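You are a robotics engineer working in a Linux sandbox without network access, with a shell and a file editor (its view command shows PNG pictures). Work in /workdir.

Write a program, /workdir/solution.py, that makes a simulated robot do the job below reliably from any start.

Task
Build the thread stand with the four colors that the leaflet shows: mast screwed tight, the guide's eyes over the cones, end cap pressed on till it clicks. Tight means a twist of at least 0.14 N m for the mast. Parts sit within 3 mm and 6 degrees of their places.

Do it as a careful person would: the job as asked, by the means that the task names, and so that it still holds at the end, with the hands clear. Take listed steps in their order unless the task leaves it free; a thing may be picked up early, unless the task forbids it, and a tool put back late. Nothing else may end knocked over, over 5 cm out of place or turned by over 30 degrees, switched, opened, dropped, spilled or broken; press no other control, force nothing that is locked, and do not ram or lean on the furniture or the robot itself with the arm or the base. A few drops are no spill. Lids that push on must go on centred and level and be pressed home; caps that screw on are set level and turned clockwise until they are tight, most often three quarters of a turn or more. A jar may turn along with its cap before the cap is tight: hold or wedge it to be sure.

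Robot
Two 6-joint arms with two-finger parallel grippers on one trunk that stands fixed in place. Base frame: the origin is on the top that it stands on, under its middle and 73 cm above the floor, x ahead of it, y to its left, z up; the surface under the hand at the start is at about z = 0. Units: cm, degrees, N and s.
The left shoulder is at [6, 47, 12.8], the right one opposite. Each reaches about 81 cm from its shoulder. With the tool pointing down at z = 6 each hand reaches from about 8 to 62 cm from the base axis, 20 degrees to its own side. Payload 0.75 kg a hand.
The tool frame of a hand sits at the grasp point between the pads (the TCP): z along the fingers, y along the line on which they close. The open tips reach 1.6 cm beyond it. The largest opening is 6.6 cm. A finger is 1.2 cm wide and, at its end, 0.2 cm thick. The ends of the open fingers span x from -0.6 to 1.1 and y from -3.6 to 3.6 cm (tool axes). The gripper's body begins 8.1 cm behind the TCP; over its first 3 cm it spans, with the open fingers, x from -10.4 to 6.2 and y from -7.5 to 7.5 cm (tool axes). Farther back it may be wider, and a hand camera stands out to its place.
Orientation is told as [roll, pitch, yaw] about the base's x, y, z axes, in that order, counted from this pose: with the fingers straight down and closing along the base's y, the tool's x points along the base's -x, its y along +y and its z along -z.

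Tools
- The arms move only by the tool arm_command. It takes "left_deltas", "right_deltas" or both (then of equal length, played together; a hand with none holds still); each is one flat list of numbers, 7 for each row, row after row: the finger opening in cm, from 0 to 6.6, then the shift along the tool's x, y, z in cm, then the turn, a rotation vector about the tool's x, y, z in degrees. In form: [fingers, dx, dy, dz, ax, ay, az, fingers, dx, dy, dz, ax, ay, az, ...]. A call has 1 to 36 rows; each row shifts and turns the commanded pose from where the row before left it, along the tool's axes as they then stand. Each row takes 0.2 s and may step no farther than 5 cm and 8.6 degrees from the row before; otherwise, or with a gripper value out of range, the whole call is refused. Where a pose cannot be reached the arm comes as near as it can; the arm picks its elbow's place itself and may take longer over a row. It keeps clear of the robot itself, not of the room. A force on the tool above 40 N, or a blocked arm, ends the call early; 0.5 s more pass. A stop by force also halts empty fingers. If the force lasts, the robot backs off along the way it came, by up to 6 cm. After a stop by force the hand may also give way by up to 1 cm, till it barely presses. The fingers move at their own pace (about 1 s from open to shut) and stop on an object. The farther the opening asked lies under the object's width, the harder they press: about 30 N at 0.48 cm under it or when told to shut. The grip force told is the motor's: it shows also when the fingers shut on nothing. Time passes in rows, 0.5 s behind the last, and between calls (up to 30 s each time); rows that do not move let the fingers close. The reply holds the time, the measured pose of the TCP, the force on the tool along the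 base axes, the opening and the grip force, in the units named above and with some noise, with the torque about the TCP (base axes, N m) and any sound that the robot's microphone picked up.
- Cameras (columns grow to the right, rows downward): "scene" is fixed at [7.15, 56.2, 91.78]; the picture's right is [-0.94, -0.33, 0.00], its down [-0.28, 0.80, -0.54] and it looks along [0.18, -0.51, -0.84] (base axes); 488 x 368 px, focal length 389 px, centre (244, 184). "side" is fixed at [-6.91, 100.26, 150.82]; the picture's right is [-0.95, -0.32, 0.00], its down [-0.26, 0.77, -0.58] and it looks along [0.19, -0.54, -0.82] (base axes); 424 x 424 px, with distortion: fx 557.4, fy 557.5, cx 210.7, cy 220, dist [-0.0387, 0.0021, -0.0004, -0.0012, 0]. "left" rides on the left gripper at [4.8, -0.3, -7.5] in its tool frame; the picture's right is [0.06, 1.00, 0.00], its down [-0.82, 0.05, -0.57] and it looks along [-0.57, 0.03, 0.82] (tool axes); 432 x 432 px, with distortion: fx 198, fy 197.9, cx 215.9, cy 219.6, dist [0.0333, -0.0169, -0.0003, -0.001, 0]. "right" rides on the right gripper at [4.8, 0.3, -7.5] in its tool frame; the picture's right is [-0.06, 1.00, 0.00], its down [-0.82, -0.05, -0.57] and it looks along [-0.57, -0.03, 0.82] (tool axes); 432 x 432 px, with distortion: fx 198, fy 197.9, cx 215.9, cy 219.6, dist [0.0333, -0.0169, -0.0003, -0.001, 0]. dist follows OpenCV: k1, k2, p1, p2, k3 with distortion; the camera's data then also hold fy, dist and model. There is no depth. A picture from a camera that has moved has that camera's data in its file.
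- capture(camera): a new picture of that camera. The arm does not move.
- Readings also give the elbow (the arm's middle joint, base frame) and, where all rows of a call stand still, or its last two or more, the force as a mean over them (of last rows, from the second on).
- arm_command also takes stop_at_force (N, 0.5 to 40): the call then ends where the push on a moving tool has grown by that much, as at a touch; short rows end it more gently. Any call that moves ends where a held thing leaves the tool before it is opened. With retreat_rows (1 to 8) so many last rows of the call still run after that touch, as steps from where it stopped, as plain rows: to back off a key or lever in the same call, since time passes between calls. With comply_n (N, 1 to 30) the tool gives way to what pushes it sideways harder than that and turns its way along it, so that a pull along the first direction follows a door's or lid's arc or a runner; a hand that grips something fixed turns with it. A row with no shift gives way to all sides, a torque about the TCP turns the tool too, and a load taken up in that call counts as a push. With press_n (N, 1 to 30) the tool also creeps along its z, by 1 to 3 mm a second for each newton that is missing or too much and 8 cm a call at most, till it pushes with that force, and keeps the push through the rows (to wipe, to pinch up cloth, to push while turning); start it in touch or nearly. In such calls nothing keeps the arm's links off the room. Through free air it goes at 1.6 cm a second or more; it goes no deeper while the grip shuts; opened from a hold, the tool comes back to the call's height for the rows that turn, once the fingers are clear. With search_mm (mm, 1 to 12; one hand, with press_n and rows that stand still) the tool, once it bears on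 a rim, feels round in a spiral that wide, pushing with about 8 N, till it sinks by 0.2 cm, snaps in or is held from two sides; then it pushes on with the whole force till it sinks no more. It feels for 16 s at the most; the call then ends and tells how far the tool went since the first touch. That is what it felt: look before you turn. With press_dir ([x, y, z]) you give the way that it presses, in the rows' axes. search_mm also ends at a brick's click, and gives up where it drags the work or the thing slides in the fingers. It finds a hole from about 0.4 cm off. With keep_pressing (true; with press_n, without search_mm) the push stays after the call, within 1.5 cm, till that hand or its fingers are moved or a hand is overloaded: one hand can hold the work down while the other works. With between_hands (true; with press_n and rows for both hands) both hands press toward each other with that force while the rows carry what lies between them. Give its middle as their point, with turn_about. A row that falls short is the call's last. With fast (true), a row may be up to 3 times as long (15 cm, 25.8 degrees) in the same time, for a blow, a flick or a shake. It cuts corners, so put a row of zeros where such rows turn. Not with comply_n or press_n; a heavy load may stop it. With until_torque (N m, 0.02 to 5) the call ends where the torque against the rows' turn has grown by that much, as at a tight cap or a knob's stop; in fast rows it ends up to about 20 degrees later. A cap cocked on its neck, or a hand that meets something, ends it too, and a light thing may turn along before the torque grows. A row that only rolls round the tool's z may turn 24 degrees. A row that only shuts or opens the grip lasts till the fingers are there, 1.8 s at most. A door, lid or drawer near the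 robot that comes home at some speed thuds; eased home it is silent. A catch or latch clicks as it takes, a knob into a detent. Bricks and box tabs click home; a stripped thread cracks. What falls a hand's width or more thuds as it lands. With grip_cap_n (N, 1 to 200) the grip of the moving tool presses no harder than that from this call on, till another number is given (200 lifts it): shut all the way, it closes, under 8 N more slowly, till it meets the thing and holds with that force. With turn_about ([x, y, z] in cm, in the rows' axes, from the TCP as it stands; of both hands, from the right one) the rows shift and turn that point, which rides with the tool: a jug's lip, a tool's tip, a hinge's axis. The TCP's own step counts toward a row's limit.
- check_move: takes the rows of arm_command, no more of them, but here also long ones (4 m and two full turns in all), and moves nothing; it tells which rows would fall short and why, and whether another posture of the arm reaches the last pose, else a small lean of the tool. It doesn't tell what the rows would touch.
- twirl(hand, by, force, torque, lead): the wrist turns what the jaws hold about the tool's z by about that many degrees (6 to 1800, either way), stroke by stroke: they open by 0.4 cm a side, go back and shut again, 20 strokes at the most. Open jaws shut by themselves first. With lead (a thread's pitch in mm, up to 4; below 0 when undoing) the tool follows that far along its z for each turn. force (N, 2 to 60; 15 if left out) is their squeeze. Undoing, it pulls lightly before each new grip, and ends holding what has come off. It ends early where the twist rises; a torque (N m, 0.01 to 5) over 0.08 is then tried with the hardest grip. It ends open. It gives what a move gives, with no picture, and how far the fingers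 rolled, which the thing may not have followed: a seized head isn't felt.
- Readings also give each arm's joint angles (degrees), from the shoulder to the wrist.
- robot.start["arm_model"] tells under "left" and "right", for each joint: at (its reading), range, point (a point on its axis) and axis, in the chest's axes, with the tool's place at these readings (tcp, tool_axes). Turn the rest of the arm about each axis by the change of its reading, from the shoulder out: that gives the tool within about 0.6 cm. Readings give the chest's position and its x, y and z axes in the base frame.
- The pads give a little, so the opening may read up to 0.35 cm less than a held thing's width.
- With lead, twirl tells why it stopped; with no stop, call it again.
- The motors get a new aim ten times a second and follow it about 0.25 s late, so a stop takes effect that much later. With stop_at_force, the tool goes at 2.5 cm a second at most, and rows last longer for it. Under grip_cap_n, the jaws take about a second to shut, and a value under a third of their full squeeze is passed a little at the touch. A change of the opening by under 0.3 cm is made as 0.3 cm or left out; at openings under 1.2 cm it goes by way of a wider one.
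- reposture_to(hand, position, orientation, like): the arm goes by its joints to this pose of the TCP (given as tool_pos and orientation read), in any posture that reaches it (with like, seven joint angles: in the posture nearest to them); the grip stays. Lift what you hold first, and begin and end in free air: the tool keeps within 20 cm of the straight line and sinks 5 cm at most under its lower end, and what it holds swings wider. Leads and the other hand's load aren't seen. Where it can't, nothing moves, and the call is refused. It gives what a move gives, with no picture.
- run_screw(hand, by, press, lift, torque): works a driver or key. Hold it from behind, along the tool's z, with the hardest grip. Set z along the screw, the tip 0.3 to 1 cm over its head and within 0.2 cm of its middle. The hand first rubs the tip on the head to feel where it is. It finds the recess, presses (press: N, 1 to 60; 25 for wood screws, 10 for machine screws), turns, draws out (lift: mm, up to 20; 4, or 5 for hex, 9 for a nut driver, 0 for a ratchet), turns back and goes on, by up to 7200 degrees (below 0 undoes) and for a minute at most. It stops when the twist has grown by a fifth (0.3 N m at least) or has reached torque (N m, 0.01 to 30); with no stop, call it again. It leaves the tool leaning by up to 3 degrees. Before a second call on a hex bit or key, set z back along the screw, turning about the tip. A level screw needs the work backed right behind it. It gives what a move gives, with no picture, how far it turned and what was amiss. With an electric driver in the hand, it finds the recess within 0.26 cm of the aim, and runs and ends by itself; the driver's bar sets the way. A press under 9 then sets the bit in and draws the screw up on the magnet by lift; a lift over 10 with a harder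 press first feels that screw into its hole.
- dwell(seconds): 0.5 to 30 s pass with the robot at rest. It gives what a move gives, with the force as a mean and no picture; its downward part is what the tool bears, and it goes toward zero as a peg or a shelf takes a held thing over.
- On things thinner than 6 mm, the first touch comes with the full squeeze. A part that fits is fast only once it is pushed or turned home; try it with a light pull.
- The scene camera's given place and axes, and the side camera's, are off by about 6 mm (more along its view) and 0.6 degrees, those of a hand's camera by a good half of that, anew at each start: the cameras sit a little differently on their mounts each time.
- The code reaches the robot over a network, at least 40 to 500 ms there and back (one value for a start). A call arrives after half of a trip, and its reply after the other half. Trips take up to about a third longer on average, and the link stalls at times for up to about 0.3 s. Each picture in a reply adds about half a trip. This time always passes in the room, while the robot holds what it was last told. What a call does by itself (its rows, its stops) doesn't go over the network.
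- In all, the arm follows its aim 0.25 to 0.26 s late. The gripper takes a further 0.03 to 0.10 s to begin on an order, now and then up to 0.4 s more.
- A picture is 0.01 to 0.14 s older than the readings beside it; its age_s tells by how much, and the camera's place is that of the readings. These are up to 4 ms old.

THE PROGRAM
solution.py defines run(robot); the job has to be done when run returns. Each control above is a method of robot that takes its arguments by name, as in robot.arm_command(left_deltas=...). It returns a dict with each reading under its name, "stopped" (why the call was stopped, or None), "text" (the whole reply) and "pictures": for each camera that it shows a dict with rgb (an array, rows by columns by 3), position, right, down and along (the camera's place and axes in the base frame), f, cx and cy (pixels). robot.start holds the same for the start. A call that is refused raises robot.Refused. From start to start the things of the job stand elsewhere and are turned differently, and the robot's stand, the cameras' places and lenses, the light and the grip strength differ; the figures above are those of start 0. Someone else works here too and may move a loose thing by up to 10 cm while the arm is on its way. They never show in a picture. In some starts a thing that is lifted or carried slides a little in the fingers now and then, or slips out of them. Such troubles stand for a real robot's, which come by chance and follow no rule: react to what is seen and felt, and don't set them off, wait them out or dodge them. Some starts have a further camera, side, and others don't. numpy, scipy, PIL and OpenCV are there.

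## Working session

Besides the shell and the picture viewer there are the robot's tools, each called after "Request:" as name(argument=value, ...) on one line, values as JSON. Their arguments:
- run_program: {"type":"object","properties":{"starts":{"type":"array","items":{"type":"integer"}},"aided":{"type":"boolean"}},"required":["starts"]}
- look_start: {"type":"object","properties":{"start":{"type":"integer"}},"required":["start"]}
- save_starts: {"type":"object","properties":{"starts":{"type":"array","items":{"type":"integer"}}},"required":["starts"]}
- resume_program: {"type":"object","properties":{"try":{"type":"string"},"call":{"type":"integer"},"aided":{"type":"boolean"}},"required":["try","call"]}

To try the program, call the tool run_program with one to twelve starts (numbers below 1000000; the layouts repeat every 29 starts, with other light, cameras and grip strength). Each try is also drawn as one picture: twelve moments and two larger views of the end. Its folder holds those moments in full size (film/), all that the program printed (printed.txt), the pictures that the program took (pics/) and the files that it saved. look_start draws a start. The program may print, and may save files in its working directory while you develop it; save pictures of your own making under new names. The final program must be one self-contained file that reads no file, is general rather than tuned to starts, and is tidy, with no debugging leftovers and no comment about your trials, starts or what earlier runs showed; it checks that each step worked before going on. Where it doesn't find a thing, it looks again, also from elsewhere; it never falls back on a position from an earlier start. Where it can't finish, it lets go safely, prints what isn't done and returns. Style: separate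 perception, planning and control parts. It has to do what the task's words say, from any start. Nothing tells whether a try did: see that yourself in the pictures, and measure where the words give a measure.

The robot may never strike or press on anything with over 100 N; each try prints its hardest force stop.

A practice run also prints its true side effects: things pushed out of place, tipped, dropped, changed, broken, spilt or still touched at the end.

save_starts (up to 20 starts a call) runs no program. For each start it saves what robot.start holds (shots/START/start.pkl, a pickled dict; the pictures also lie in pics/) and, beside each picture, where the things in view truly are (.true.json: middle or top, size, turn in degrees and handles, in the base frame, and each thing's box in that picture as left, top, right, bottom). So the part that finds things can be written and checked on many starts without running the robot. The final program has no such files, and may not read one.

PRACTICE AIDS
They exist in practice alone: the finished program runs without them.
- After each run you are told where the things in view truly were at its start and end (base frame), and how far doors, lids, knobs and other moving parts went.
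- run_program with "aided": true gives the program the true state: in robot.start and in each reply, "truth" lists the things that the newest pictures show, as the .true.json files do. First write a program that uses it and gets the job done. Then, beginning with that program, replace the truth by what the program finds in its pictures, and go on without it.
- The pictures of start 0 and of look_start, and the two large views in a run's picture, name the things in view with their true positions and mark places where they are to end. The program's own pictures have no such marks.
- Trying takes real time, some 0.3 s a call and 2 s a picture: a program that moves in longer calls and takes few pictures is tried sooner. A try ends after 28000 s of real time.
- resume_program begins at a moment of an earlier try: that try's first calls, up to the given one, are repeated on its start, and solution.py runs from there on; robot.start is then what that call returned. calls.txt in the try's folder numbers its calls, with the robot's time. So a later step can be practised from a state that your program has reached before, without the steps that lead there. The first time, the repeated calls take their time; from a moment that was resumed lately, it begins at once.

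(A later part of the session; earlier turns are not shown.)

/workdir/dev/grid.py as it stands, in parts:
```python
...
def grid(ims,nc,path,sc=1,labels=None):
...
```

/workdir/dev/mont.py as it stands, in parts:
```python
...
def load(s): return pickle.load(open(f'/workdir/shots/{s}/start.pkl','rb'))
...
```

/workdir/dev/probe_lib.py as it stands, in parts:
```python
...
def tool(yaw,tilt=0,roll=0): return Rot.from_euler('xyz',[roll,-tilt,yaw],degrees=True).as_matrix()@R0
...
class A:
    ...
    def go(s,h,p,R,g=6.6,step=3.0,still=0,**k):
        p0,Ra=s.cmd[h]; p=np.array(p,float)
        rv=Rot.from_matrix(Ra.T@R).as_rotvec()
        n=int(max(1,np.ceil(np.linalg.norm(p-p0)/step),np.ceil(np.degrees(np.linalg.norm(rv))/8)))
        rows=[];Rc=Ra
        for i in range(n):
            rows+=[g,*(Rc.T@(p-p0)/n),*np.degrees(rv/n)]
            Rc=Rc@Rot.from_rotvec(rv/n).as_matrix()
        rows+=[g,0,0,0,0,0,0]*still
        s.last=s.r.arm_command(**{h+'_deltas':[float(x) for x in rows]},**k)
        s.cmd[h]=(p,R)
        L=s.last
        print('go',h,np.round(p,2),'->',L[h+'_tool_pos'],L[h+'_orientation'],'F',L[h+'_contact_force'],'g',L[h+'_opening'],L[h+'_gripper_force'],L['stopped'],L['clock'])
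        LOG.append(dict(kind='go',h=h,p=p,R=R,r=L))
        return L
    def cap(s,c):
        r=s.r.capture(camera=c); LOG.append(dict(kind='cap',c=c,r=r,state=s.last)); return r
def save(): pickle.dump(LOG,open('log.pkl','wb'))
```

Request:
run_program(starts=[12,18])

```text
start 12: the program ran to its end; ended at 297 s after 206 calls; force stops 0; side effects: none; picture: runs/004_start12/film.png
truly, at the start (base frame, cm): cone stand base middle [29.8, 2.0, 4.8], turned -90.0 degrees; cone holder middle [26.0, 24.0, 3.0], turned -90.0 degrees; cone holder middle [42.1, 43.2, 3.0], turned 26.0 degrees; cone holder middle [35.5, 22.0, 3.0], turned -144.0 degrees; cone holder middle [46.2, 25.2, 3.0], turned -173.0 degrees; blue thread cone middle [38.5, -28.1, 6.1], turned -62.0 degrees; white thread cone middle [26.0, -19.5, 6.1], turned -90.0 degrees; black thread cone middle [38.6, -38.5, 6.1], turned -50.0 degrees; beige thread cone middle [34.3, -18.1, 6.1], turned 76.0 degrees; thread guide middle [43.2, 2.0, 1.6], turned -90.0 degrees; mast middle [27.0, 41.8, 13.8], turned -90.0 degrees; end cap middle [47.3, 32.9, 1.9], turned -36.0 degrees; red thread cone middle [26.0, -28.5, 6.1], turned -90.0 degrees; green work board middle [34.5, 2.0, 0.5], turned -90.0 degrees; peg block middle [27.0, 41.8, 2.5], turned -90.0 degrees; leaflet middle [62.1, 6.5, 13.3], turned -93.0 degrees
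truly, at the end (base frame, cm): cone stand base middle [29.8, 2.0, 4.8], turned -90.0 degrees; cone holder middle [26.0, 24.0, 3.0], turned -90.0 degrees; cone holder middle [42.1, 43.2, 3.0], turned 26.0 degrees; cone holder middle [35.5, 22.0, 3.0], turned -144.0 degrees; cone holder middle [46.2, 25.2, 3.0], turned -173.0 degrees; blue thread cone middle [38.5, -28.1, 6.1], turned -62.0 degrees; white thread cone middle [26.0, -19.5, 6.1], turned -90.0 degrees; black thread cone middle [38.6, -38.5, 6.1], turned -50.0 degrees; beige thread cone middle [34.3, -18.1, 6.1], turned 76.0 degrees; thread guide middle [43.2, 2.0, 1.6], turned -90.0 degrees; mast middle [27.0, 41.8, 13.8], turned -90.0 degrees; end cap middle [47.3, 32.9, 1.9], turned -36.0 degrees; red thread cone middle [26.0, -28.5, 6.1], turned -90.0 degrees; green work board middle [34.5, 2.0, 0.5], turned -90.0 degrees; peg block middle [27.0, 41.8, 2.5], turned -90.0 degrees; leaflet middle [62.1, 6.5, 13.3], turned -93.0 degrees
2, -14.91, 24.69] [0.8, -29.2, 65.8] F [7.9, 5.5, 3.0] g 6.59 0.2 None 236.8
go right [ 37.   -23.39  18.97] -> [37.04, -23.26, 19.46] [1.0, -0.7, 5.6] F [-0.4, 0.0, 2.6] g 6.59 0.1 None 240.3
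go right [ 30.17 -12.42  19.5 ] -> [30.26, -12.53, 19.0] [-0.1, -14.4, 53.6] F [4.2, 5.6, 1.6] g 6.59 0.2 None 243.4
go right [ 28.8  -18.42  21.67] -> [28.69, -18.64, 20.95] [-0.1, 1.1, 44.4] F [0.6, 1.2, -4.8] g 6.59 0.1 None 245.6
go right [ 39.15 -22.85  23.46] -> [38.96, -23.01, 23.61] [0.2, 0.0, 29.8] F [-5.9, -4.2, -4.3] g 6.59 0.1 None 248.3
go right [ 38.46 -22.26  22.36] -> [38.52, -22.36, 22.57] [0.2, 0.0, 29.7] F [4.8, 2.5, 3.7] g 6.59 0.0 None 250.2
go right [ 39.15 -22.85  23.46] -> [38.95, -22.99, 23.54] [0.5, 0.1, 39.6] F [-7.3, -4.7, -4.5] g 6.59 0.1 None 252.2
go right [ 39.15 -22.85  23.46] -> [38.98, -22.99, 23.55] [0.5, 0.1, 30.2] F [-2.8, -2.8, -1.3] g 6.59 0.0 None 253.7
go right [30.42 -4.53 26.74] -> [30.2, -4.61, 26.85] [0.0, -15.0, 43.6] F [-1.3, -0.2, 1.4] g 6.59 0.1 None 256.8
go right [33.82  4.84 17.92] -> [33.55, 4.34, 18.01] [0.1, -29.5, 86.4] F [-6.1, -8.1, -1.2] g 6.59 0.1 None 259.7
go right [ 35.62 -20.04  17.49] -> [36.0, -19.96, 17.04] [-0.1, 0.3, -16.2] F [5.5, 4.6, 1.1] g 6.59 0.1 None 264.1
go right [31.04 -6.49 24.08] -> [31.11, -6.67, 24.04] [0.2, 0.1, 21.4] F [-5.5, -9.1, -4.9] g 6.59 0.0 None 267.0
go right [28.17 -5.74 22.33] -> [28.44, -5.68, 21.76] [0.2, 1.0, 70.6] F [5.6, 10.7, 3.6] g 6.59 0.1 None 270.1
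go right [28.42 -6.61 21.73] -> [28.5, -6.38, 21.06] [-0.7, 0.7, 7.7] F [3.4, 5.1, -0.4] g 6.59 0.1 None 273.3
go right [28.76 -5.43 21.32] -> [28.88, -5.75, 21.38] [-0.1, 0.3, 7.4] F [-5.7, -9.7, -5.0] g 6.59 0.1 None 275.3
go right [28.42 -6.61 21.73] -> [28.62, -6.39, 21.02] [-0.6, 0.8, 17.2] F [6.4, 10.2, 3.6] g 6.59 0.1 None 277.4
go right [28.42 -6.61 21.73] -> [28.64, -6.45, 20.96] [-0.8, 0.5, 7.8] F [4.9, 8.7, 1.4] g 6.59 0.0 None 278.9
go right [25.67 -5.81 18.37] -> [25.91, -5.77, 17.92] [-0.1, -29.4, 68.0] F [3.4, 7.4, 0.8] g 6.59 0.1 None 282.3
go right [ 26.11 -15.48  22.57] -> [26.06, -15.63, 21.92] [0.2, -14.0, 53.7] F [0.5, -0.1, -3.8] g 6.59 0.1 None 284.8
go right [ 38.68 -19.68  19.21] -> [38.61, -19.76, 19.32] [0.0, 0.2, -48.8] F [-4.5, -4.7, -3.0] g 6.59 0.1 None 289.0
go right [ 26.52 -16.72  20.13] -> [26.72, -16.71, 19.88] [0.2, 0.3, 38.5] F [5.2, 7.4, 1.8] g 6.59 0.1 None 293.1
go right [ 32.86 -21.78  17.02] -> [32.92, -21.78, 16.79] [0.8, -29.5, 54.0] F [5.1, 4.8, 0.6] g 6.59 0.1 None 295.8

start 18: the program ran to its end; ended at 230 s after 206 calls; force stops 0; side effects: none; picture: runs/004_start18/film.png
truly, at the start (base frame, cm): cone stand base middle [29.8, 2.0, 4.8], turned -90.0 degrees; cone holder middle [26.0, 24.0, 3.0], turned -90.0 degrees; cone holder middle [43.3, 31.8, 3.0], turned 160.0 degrees; cone holder middle [34.8, 24.0, 3.0], turned -90.0 degrees; cone holder middle [34.8, 32.8, 3.0], turned -90.0 degrees; blue thread cone middle [45.2, -26.3, 6.1], turned -108.0 degrees; white thread cone middle [26.0, -19.5, 6.1], turned -90.0 degrees; black thread cone middle [37.3, -39.6, 6.1], turned -73.0 degrees; beige thread cone middle [35.0, -19.5, 6.1], turned -90.0 degrees; thread guide middle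 [43.2, 2.0, 1.6], turned -90.0 degrees; mast middle [27.0, 41.8, 13.8], turned -90.0 degrees; end cap middle [42.3, 39.1, 1.9], turned 100.0 degrees; red thread cone middle [26.0, -28.5, 6.1], turned -90.0 degrees; green work board middle [34.5, 2.0, 0.5], turned -90.0 degrees; peg block middle [27.0, 41.8, 2.5], turned -90.0 degrees; leaflet middle [62.6, 15.3, 13.3], turned -89.0 degrees
truly, at the end (base frame, cm): cone stand base middle [29.8, 2.0, 4.8], turned -90.0 degrees; cone holder middle [26.0, 24.0, 3.0], turned -90.0 degrees; cone holder middle [43.3, 31.8, 3.0], turned 160.0 degrees; cone holder middle [34.8, 24.0, 3.0], turned -90.0 degrees; cone holder middle [34.8, 32.8, 3.0], turned -90.0 degrees; blue thread cone middle [45.2, -26.3, 6.1], turned -108.0 degrees; white thread cone middle [26.0, -19.5, 6.1], turned -90.0 degrees; black thread cone middle [37.3, -39.6, 6.1], turned -73.0 degrees; beige thread cone middle [35.0, -19.5, 6.1], turned -90.0 degrees; thread guide middle [43.2, 2.0, 1.6], turned -90.0 degrees; mast middle [27.0, 41.8, 13.8], turned -90.0 degrees; end cap middle [42.3, 39.1, 1.9], turned 100.0 degrees; red thread cone middle [26.0, -28.5, 6.1], turned -90.0 degrees; green work board middle [34.5, 2.0, 0.5], turned -90.0 degrees; peg block middle [27.0, 41.8, 2.5], turned -90.0 degrees; leaflet middle [62.6, 15.3, 13.3], turned -89.0 degrees
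56, -14.87, 24.58] [0.8, -29.0, 65.5] F [6.4, 5.1, 2.8] g 6.61 0.1 None 183.6
go right [ 37.   -23.39  18.97] -> [37.02, -23.27, 19.38] [0.8, -0.7, 5.7] F [-0.2, -1.1, 1.6] g 6.61 0.0 None 186.4
go right [ 30.17 -12.42  19.5 ] -> [30.26, -12.31, 18.99] [0.0, -14.1, 53.4] F [5.8, 6.5, 1.1] g 6.61 0.1 None 188.8
go right [ 28.8  -18.42  21.67] -> [28.71, -18.51, 21.12] [-0.1, 1.1, 44.5] F [0.2, 0.8, -3.1] g 6.61 0.1 None 190.4
go right [ 39.15 -22.85  23.46] -> [39.1, -23.1, 23.53] [0.5, -0.2, 29.7] F [-6.8, -4.2, -3.5] g 6.61 0.2 None 192.3
go right [ 38.46 -22.26  22.36] -> [38.55, -22.4, 22.66] [0.5, 0.1, 29.8] F [1.4, 0.6, 2.8] g 6.61 0.0 None 193.5
go right [ 39.15 -22.85  23.46] -> [38.91, -22.98, 23.45] [0.5, 0.1, 39.7] F [-5.5, -4.0, -3.3] g 6.61 0.1 None 194.9
go right [ 39.15 -22.85  23.46] -> [38.97, -23.04, 23.48] [0.5, 0.2, 30.1] F [-3.5, -2.3, -0.4] g 6.61 0.2 None 196.1
go right [30.42 -4.53 26.74] -> [30.2, -5.04, 26.88] [0.2, -14.6, 43.6] F [-3.8, -7.4, -3.2] g 6.61 0.1 None 198.6
go right [33.82  4.84 17.92] -> [33.79, 4.61, 17.97] [0.0, -29.4, 86.4] F [-4.1, -6.6, -0.8] g 6.61 0.0 None 200.8
go right [ 35.62 -20.04  17.49] -> [35.84, -19.85, 17.01] [-0.3, 0.4, -16.2] F [6.5, 6.8, 0.0] g 6.61 0.1 None 204.7
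go right [31.04 -6.49 24.08] -> [31.09, -6.63, 24.17] [0.3, -0.1, 21.2] F [-5.2, -8.6, -5.3] g 6.61 0.1 None 206.9
go right [28.17 -5.74 22.33] -> [28.39, -5.63, 21.46] [0.2, 1.1, 70.9] F [6.7, 10.6, 3.6] g 6.61 0.1 None 209.4
go right [28.42 -6.61 21.73] -> [28.53, -6.38, 20.94] [-0.8, 0.6, 7.5] F [6.7, 9.1, 3.6] g 6.61 0.1 None 212.0
go right [28.76 -5.43 21.32] -> [28.92, -5.6, 21.47] [0.1, -0.1, 7.2] F [-4.9, -8.2, -3.5] g 6.61 0.1 None 213.2
go right [28.42 -6.61 21.73] -> [28.53, -6.46, 20.89] [-0.9, 0.8, 17.2] F [6.1, 10.6, 3.0] g 6.61 0.2 None 214.6
go right [28.42 -6.61 21.73] -> [28.54, -6.49, 20.91] [-1.0, 0.5, 7.5] F [6.1, 9.5, 1.9] g 6.61 0.1 None 215.9
go right [25.67 -5.81 18.37] -> [25.71, -5.71, 17.64] [-0.2, -28.9, 68.1] F [2.8, 7.2, 1.0] g 6.61 0.1 None 218.8
go right [ 26.11 -15.48  22.57] -> [26.1, -15.44, 21.78] [0.3, -14.3, 53.6] F [1.8, 3.3, -2.2] g 6.61 0.1 None 220.6
go right [ 38.68 -19.68  19.21] -> [38.54, -19.73, 19.18] [0.1, 0.3, -48.7] F [-3.6, -2.8, -1.0] g 6.61 0.1 None 224.2
go right [ 26.52 -16.72  20.13] -> [26.72, -16.58, 19.89] [0.1, 0.5, 38.6] F [3.9, 6.8, 0.9] g 6.61 0.0 None 227.7
go right [ 32.86 -21.78  17.02] -> [32.93, -21.68, 16.65] [0.8, -29.5, 53.8] F [4.8, 4.6, 0.5] g 6.61 0.0 None 229.7
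```

```bash
cd /workdir; cat > dev/geo.py <<'E'
import numpy as np, cv2, pickle
from scipy.spatial.transform import Rotation as Rot
R0=np.diag([-1.,1,-1])
def ori2R(o): return Rot.from_euler('xyz',o,degrees=True).as_matrix()@R0
def rotv(v): return Rot.from_rotvec(v).as_matrix()
class Cam:
    def __init__(s,pic):
        s.rgb=pic['rgb']; s.p=np.array(pic['position'],float)
        M=np.array([pic['right'],pic['down'],pic['along']],float).T
        u,_,vt=np.linalg.svd(M); s.R=u@vt
        s.fx=pic['f']; s.fy=pic.get('fy',pic['f']); s.cx=pic['cx']; s.cy=pic['cy']; s.dist=np.array(pic.get('dist',np.zeros(5)),float)
    def moved(s,R,p):
        import copy; c=copy.copy(s); c.R=R; c.p=p; return c
    def projc(s,Q):
        z=np.maximum(Q[...,2],1e-3); x=Q[...,0]/z; y=Q[...,1]/z; r2=np.minimum(x*x+y*y,2.8); k1,k2,p1,p2,k3=s.dist
        k=1+r2*(k1+r2*(k2+r2*k3))
        return np.stack([s.fx*(x*k+2*p1*x*y+p2*(r2+2*x*x))+s.cx, s.fy*(y*k+p1*(r2+2*y*y)+2*p2*x*y)+s.cy],-1)
    def proj(s,P): return s.projc((np.asarray(P,float)-s.p)@s.R)
    def rayc(s,uv):
        uv=np.asarray(uv,float); xd=(uv[...,0]-s.cx)/s.fx; yd=(uv[...,1]-s.cy)/s.fy; x,y=xd,yd; k1,k2,p1,p2,k3=s.dist
        for _ in range(8):
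            r2=x*x+y*y; k=1+r2*(k1+r2*(k2+r2*k3))
            x,y=(xd-2*p1*x*y-p2*(r2+2*x*x))/k,(yd-p1*(r2+2*y*y)-2*p2*x*y)/k
        return np.stack([x,y,np.ones_like(x)],-1)
    def ray(s,uv): return s.rayc(uv)@s.R.T
    def onz(s,uv,z):
        d=s.ray(uv); return s.p+d*((z-s.p[2])/d[...,2])[...,None]
def ortho(c,x0,x1,y0,y1,z,res=0.1,img=None):
    X,Y=np.meshgrid(np.arange(x0,x1,res),np.arange(y0,y1,res),indexing='ij')
    P=np.stack([X,Y,X*0+z],-1); uv=c.proj(P).astype(np.float32); uv[((P-c.p)@c.R[:,2])<1]=-9
    return cv2.remap(c.rgb if img is None else img,uv[...,0],uv[...,1],cv2.INTER_CUBIC)
def loadlog(d): return pickle.load(open(d+'/log.pkl','rb'))
E
cat > dev/t1.py <<'E'
import sys; sys.path.insert(0,'dev')
from geo import *; from grid import grid
L=loadlog('runs/004_start12'); caps=[e for e in L if e['kind']=='cap']
print(len(caps), caps[0]['r']['pictures']['left'].keys())
ims=[]
for i in [0,5,9,14,60,70]:
    e=caps[i]; c=Cam(e['r']['pictures'][e['c']])
    g=c.rgb.astype(np.float32).mean(2)+8; l=np.log(g); h=cv2.GaussianBlur(l,(0,0),0.7)-cv2.GaussianBlur(l,(0,0),2.5)
    ims.append(c.rgb[:,:,::-1]); ims.append(cv2.cvtColor(np.clip(128+h*2500,0,255).astype(np.uint8),cv2.COLOR_GRAY2BGR))
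grid(ims,4,'v/m.png',1)
E
python3 dev/t1.py
```

```text
96 dict_keys(['position', 'right', 'down', 'along', 'f', 'cx', 'cy', 'fy', 'dist', 'model', 'age_s', 'rgb'])
```

View /workdir/v/m.png

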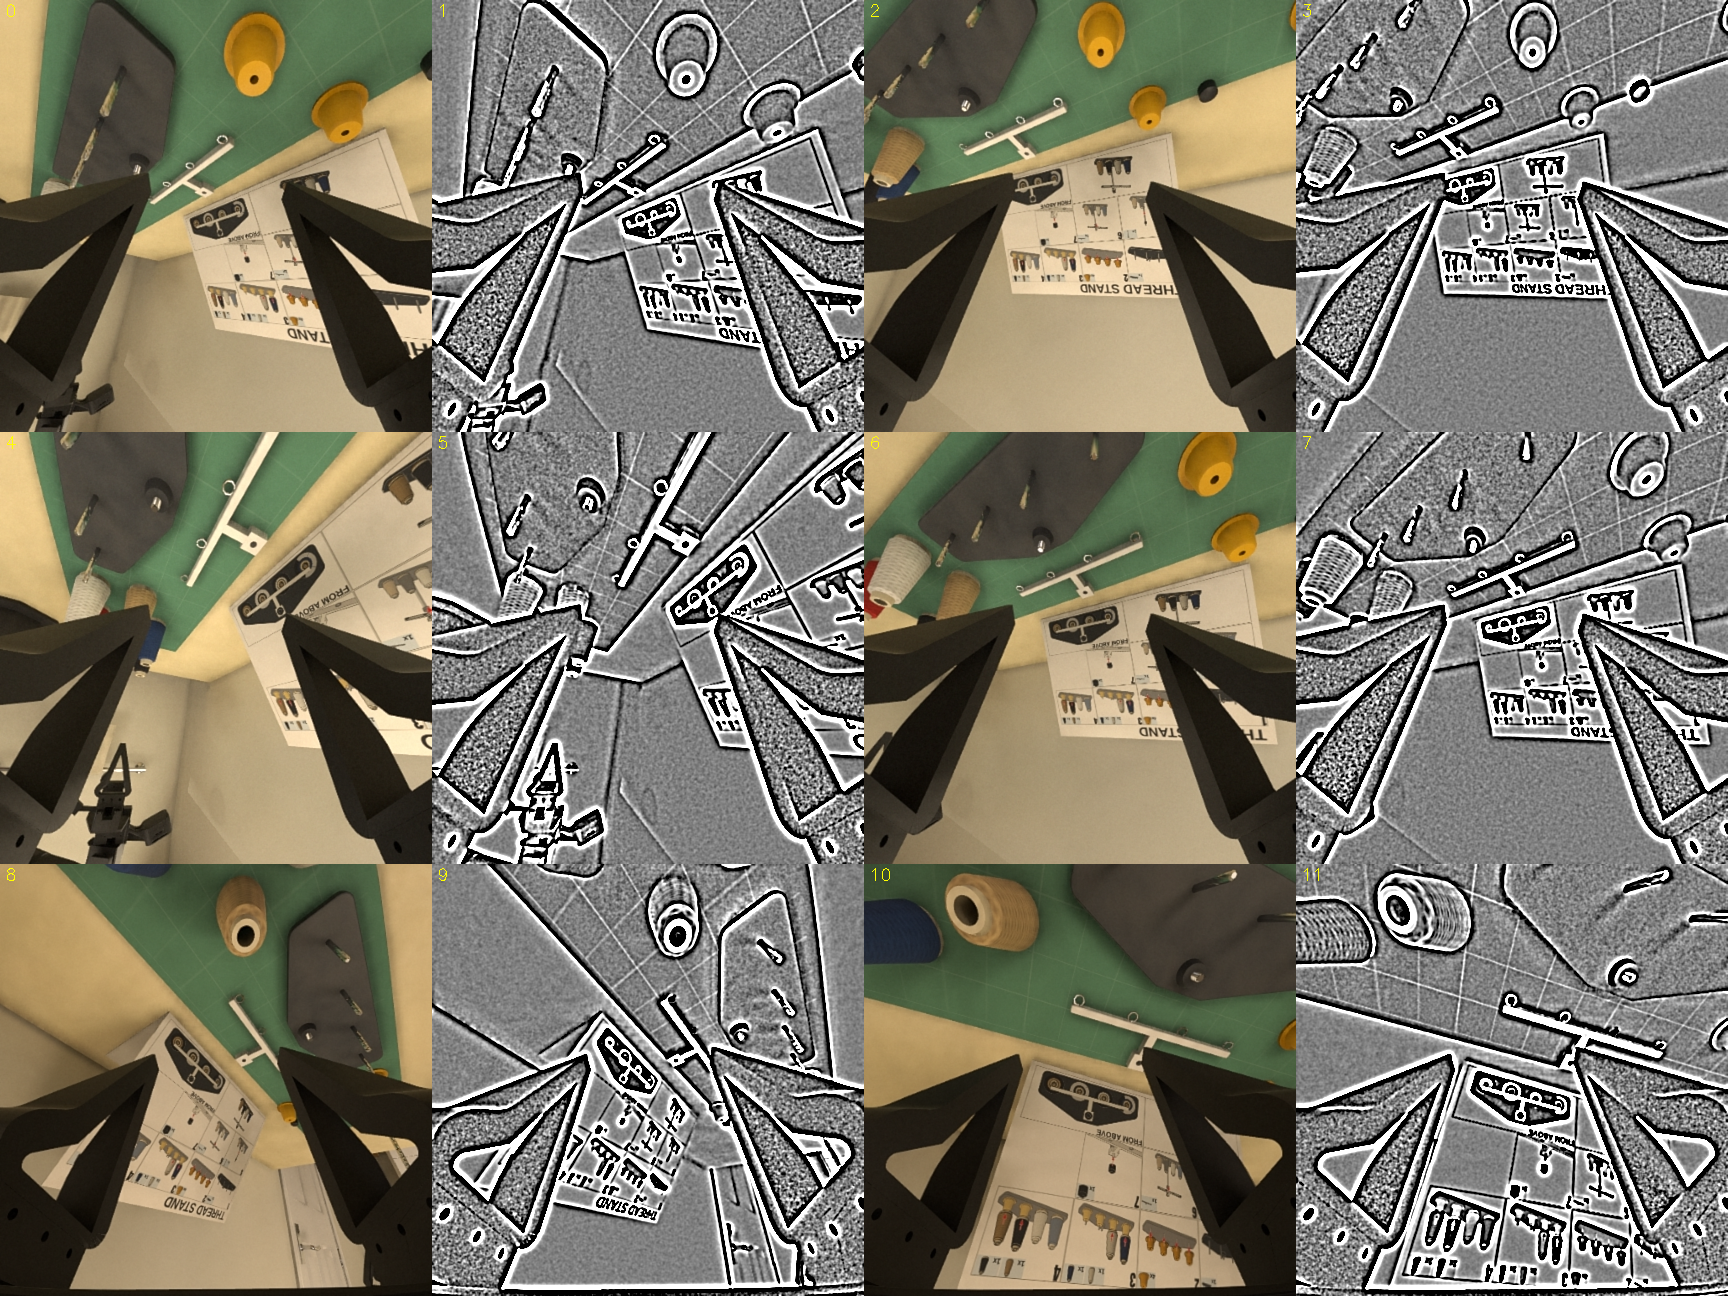

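```bash
cd /workdir; cat > dev/gridfit.py <<'E'
from geo import *
from scipy.optimize import least_squares
def green_mask(rgb):
    s=cv2.GaussianBlur(rgb.astype(np.float32),(0,0),1.0)+2
    r,g,b=s[...,0],s[...,1],s[...,2]
    return (g>1.18*r)&(g>1.08*b)&(g>18)
def ridges(rgb):
    m=cv2.erode(green_mask(rgb).astype(np.uint8),np.ones((7,7),np.uint8))>0
    l=np.log(rgb.astype(np.float32).sum(2)+12)
    s=cv2.GaussianBlur(l,(0,0),1.1)
    gx=cv2.Sobel(s,cv2.CV_32F,1,0,ksize=1)/2; gy=cv2.Sobel(s,cv2.CV_32F,0,1,ksize=1)/2
    xx=cv2.Sobel(s,cv2.CV_32F,2,0,ksize=1); yy=cv2.Sobel(s,cv2.CV_32F,0,2,ksize=1); xy=cv2.Sobel(s,cv2.CV_32F,1,1,ksize=1)/4
    return m,np.where(m,np.clip(-(xx+yy),-0.03,0.03),0),(gx,gy,xx,yy,xy)
def ridge_points(rgb):
    m,lap,(gx,gy,xx,yy,xy)=ridges(rgb)
    mf=m.astype(np.float32)
    a=cv2.GaussianBlur((xx-yy)*mf,(0,0),1.6); b=cv2.GaussianBlur(2*xy*mf,(0,0),1.6)
    th=0.5*np.arctan2(-b,-a); nx,ny=np.cos(th),np.sin(th)
    cur=-(xx*nx*nx+2*xy*nx*ny+yy*ny*ny)
    bg=lambda g: cv2.GaussianBlur(g*mf,(0,0),4)/(cv2.GaussianBlur(mf,(0,0),4)+1e-6)
    t=((gx-bg(gx))*nx+(gy-bg(gy))*ny)/np.maximum(cur,1e-6)
    st=np.hypot(a,b)
    if m.sum()<300: return np.zeros((0,2)),np.zeros((0,2)),np.zeros(0)
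    noise=np.median(st[m])
    ok=m&(cur>0)&(np.abs(t)<0.6)&(st>1.5*noise)&(cur>2*noise)
    v,u=np.nonzero(ok)
    n=np.stack([nx[ok],ny[ok]],1)
    return np.stack([u,v],1)+n*t[ok][:,None],n,np.minimum(st[ok]/noise,5)
E
cat > dev/t1.py <<'E'
import sys; sys.path.insert(0,'dev')
from gridfit import *; from grid import grid
L=loadlog('runs/004_start12'); caps=[e for e in L if e['kind']=='cap']
ims=[]
for i in [1,4,9,14,60,70,75,80]:
    e=caps[i]; c=Cam(e['r']['pictures'][e['c']])
    uv,n,w=ridge_points(c.rgb)
    P=c.onz(uv,0.9)
    im=ortho(c,15,55,-30,35,0.9,0.1)[:,:,::-1].copy()
    for p,ww in zip(P,w): cv2.circle(im,(int((p[1]+30)*10),int((p[0]-15)*10)),0,(255,255,255) if ww>3 else (0,0,255),-1)
    ims.append(im)
grid(ims[:6],3,'v/m.png',1)
E
python3 dev/t1.py
```

```text
(no output)
```

View /workdir/v/m.png

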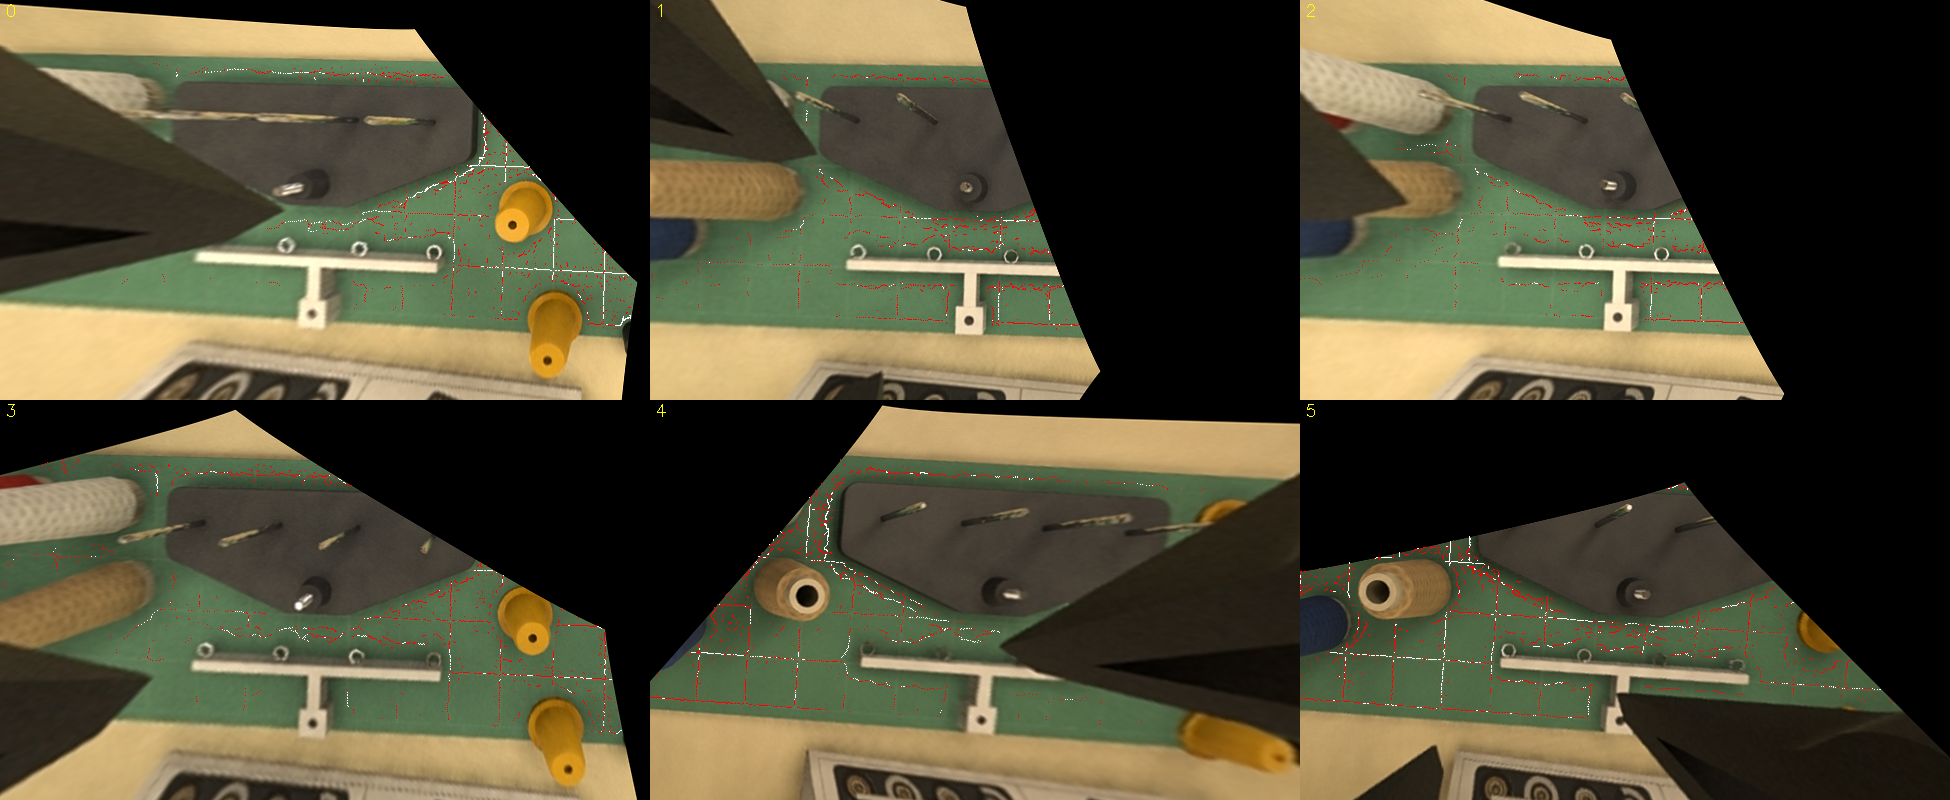

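```bash
cd /workdir; sed -i "s/        print('go',h/        note('go',h/" dev/probe_lib.py; cat >> dev/probe_lib.py <<'E'
def note(*a):
    with open('note.txt','a') as f: print(*a,file=f)
E
cat dev/probe_lib.py > solution.py; cat >> solution.py <<'E'
def run(robot):
    a=A(robot)
    def v(h,p,R): a.go(h,p,R,still=1,step=2); a.cap(h)
    a.go('right',[38,-30,30],tool(0))
    h='left'
    v(h,[29,9,14],tool(0)); v(h,[29,9,22],tool(0)); v(h,[29,3,22],tool(0)); v(h,[31,3,14],tool(0)); v(h,[32,9,12],tool(0,-15));v(h,[34,3,12],tool(0,-15))
    v(h,[33.7,2,9],tool(0)); v(h,[34,2,14],tool(0)); v(h,[42,2,12],tool(0,-15)); v(h,[45,9,8],tool(0)); v(h,[45,4,8],tool(-20,10))
    v(h,[40,14,16],tool(0)); v(h,[35,24,10],tool(0));v(h,[35,24,7],tool(0)); v(h,[35,24,14],tool(0)); v(h,[42.3,39.1,12],tool(0)); v(h,[42.3,39.1,6.5],tool(0))
    a.go(h,[40,30,30],tool(0)); v(h,[27,41.8,30],tool(0)); v(h,[27,41.8,26.5],tool(0));a.go(h,[27,41.8,31],tool(0))
    a.go(h,[36,20,30],tool(0)); v(h,[30,24,26],tool(90,0));v(h,[28,32,24],tool(90,0)); v(h,[27,35,24],tool(90,10)); v(h,[27,34,14],tool(90,0)); v(h,[27,35,9],tool(90,0));v(h,[28,30,14],tool(90,0))
    a.go(h,[36,24,20],tool(0)); v(h,[34,15,6],tool(-30,0));v(h,[38,16,5],tool(-90,0)); a.go(h,[38,16,20],tool(-60,0))
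    a.go(h,[38,30,30],tool(0))
    h='right'
    v(h,[26,-19.5,20],tool(0)); v(h,[26,-19.5,14],tool(0)); v(h,[35,-19.5,14],tool(0)); v(h,[30,-28,18],tool(0)); a.go(h,[18,-20,20],tool(60,0))
    v(h,[15,-10,18],tool(0)); v(h,[15,-10,8],tool(0,0)); v(h,[16,-20,6],tool(0,10)); v(h,[17,-8,6],tool(30,25)); v(h,[18,0,6],tool(40,30)); v(h,[19,3,5],tool(40,30));a.go(h,[19,-3,20],tool(40,30))
    a.cap('scene')
    save()
E
```

```text
(no output)
```

Request:
run_program(starts=[18])

```text
start 18: the program ran to its end; ended at 95 s after 84 calls; force stops 0; side effects: none; picture: runs/005_start18/film.png
truly, at the start (base frame, cm): cone stand base middle [29.8, 2.0, 4.8], turned -90.0 degrees; cone holder middle [26.0, 24.0, 3.0], turned -90.0 degrees; cone holder middle [43.3, 31.8, 3.0], turned 160.0 degrees; cone holder middle [34.8, 24.0, 3.0], turned -90.0 degrees; cone holder middle [34.8, 32.8, 3.0], turned -90.0 degrees; blue thread cone middle [45.2, -26.3, 6.1], turned -108.0 degrees; white thread cone middle [26.0, -19.5, 6.1], turned -90.0 degrees; black thread cone middle [37.3, -39.6, 6.1], turned -73.0 degrees; beige thread cone middle [35.0, -19.5, 6.1], turned -90.0 degrees; thread guide middle [43.2, 2.0, 1.6], turned -90.0 degrees; mast middle [27.0, 41.8, 13.8], turned -90.0 degrees; end cap middle [42.3, 39.1, 1.9], turned 100.0 degrees; red thread cone middle [26.0, -28.5, 6.1], turned -90.0 degrees; green work board middle [34.5, 2.0, 0.5], turned -90.0 degrees; peg block middle [27.0, 41.8, 2.5], turned -90.0 degrees; leaflet middle [62.6, 15.3, 13.3], turned -89.0 degrees
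truly, at the end (base frame, cm): cone stand base middle [29.6, 2.8, 4.8], turned -90.0 degrees; cone holder middle [26.0, 24.0, 3.0], turned -90.0 degrees; cone holder middle [43.3, 31.8, 3.0], turned 160.0 degrees; cone holder middle [34.8, 24.0, 3.0], turned -90.0 degrees; cone holder middle [34.8, 32.8, 3.0], turned -90.0 degrees; blue thread cone middle [45.2, -26.3, 6.1], turned -108.0 degrees; white thread cone middle [26.0, -19.5, 6.1], turned -90.0 degrees; black thread cone middle [37.3, -39.6, 6.1], turned -73.0 degrees; beige thread cone middle [35.0, -19.5, 6.1], turned -90.0 degrees; thread guide middle [43.2, 2.0, 1.6], turned -90.0 degrees; mast middle [27.0, 41.8, 13.8], turned -90.0 degrees; end cap middle [42.3, 39.1, 1.9], turned 100.0 degrees; green work board middle [34.5, 2.0, 0.5], turned -90.0 degrees; red thread cone middle [26.0, -28.5, 6.1], turned -90.0 degrees; peg block middle [27.0, 41.8, 2.5], turned -90.0 degrees; leaflet middle [62.6, 15.3, 13.3], turned -89.0 degrees
```

```bash
cd /workdir; cat > dev/showcaps.py <<'E'
import sys; sys.path.insert(0,'/workdir/dev')
from geo import *; from grid import grid
d=sys.argv[1]; L=loadlog(d); caps=[e for e in L if e['kind']=='cap']
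ids=eval(sys.argv[2]); nc=int(sys.argv[3]); sc=float(sys.argv[4]); crop=eval(sys.argv[5]) if len(sys.argv)>5 else (0,0,999,999)
ids=[i for i in ids if i<len(caps)]
grid([caps[i]['r']['pictures'][caps[i]['c']]['rgb'][crop[1]:crop[3],crop[0]:crop[2],::-1] for i in ids],nc,'/workdir/v/m.png',sc,ids)
E
python3 dev/showcaps.py runs/005_start18 "range(36)" 6 0.75 "(0,0,432,300)"; tail -8 runs/005_start18/note.txt
```

```text
go right [ 18. -20.  20.] -> [18.07, -20.24, 19.91] [-0.3, -0.1, 59.6] F [-1.6, -3.1, -2.6] g 6.61 0.2 None 80.2
go right [ 15. -10.  18.] -> [15.23, -10.24, 18.09] [0.0, -0.4, 0.0] F [-1.1, -5.8, -2.3] g 6.61 0.0 None 82.7
go right [ 15. -10.   8.] -> [15.31, -9.91, 8.38] [0.4, -0.4, 0.0] F [-0.8, -0.2, 2.2] g 6.61 0.1 None 84.7
go right [ 16. -20.   6.] -> [16.03, -20.09, 5.94] [-0.7, -10.2, 0.2] F [0.9, 5.2, 0.0] g 6.61 0.1 None 86.9
go right [17. -8.  6.] -> [17.09, -8.35, 6.25] [-0.5, -25.3, 29.6] F [0.3, -4.9, 1.7] g 6.61 0.1 None 89.4
go right [18.  0.  6.] -> [17.92, -0.29, 6.18] [-0.6, -30.1, 40.1] F [-1.2, -6.6, 1.2] g 6.61 0.1 None 91.4
go right [19.  3.  5.] -> [18.87, 2.89, 5.16] [-0.4, -30.4, 40.4] F [-0.1, -8.0, 0.7] g 6.61 0.1 None 92.9
go right [19. -3. 20.] -> [18.86, -3.04, 18.86] [-1.5, -29.5, 41.0] F [0.8, 1.0, -3.7] g 6.61 0.0 None 94.9
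```

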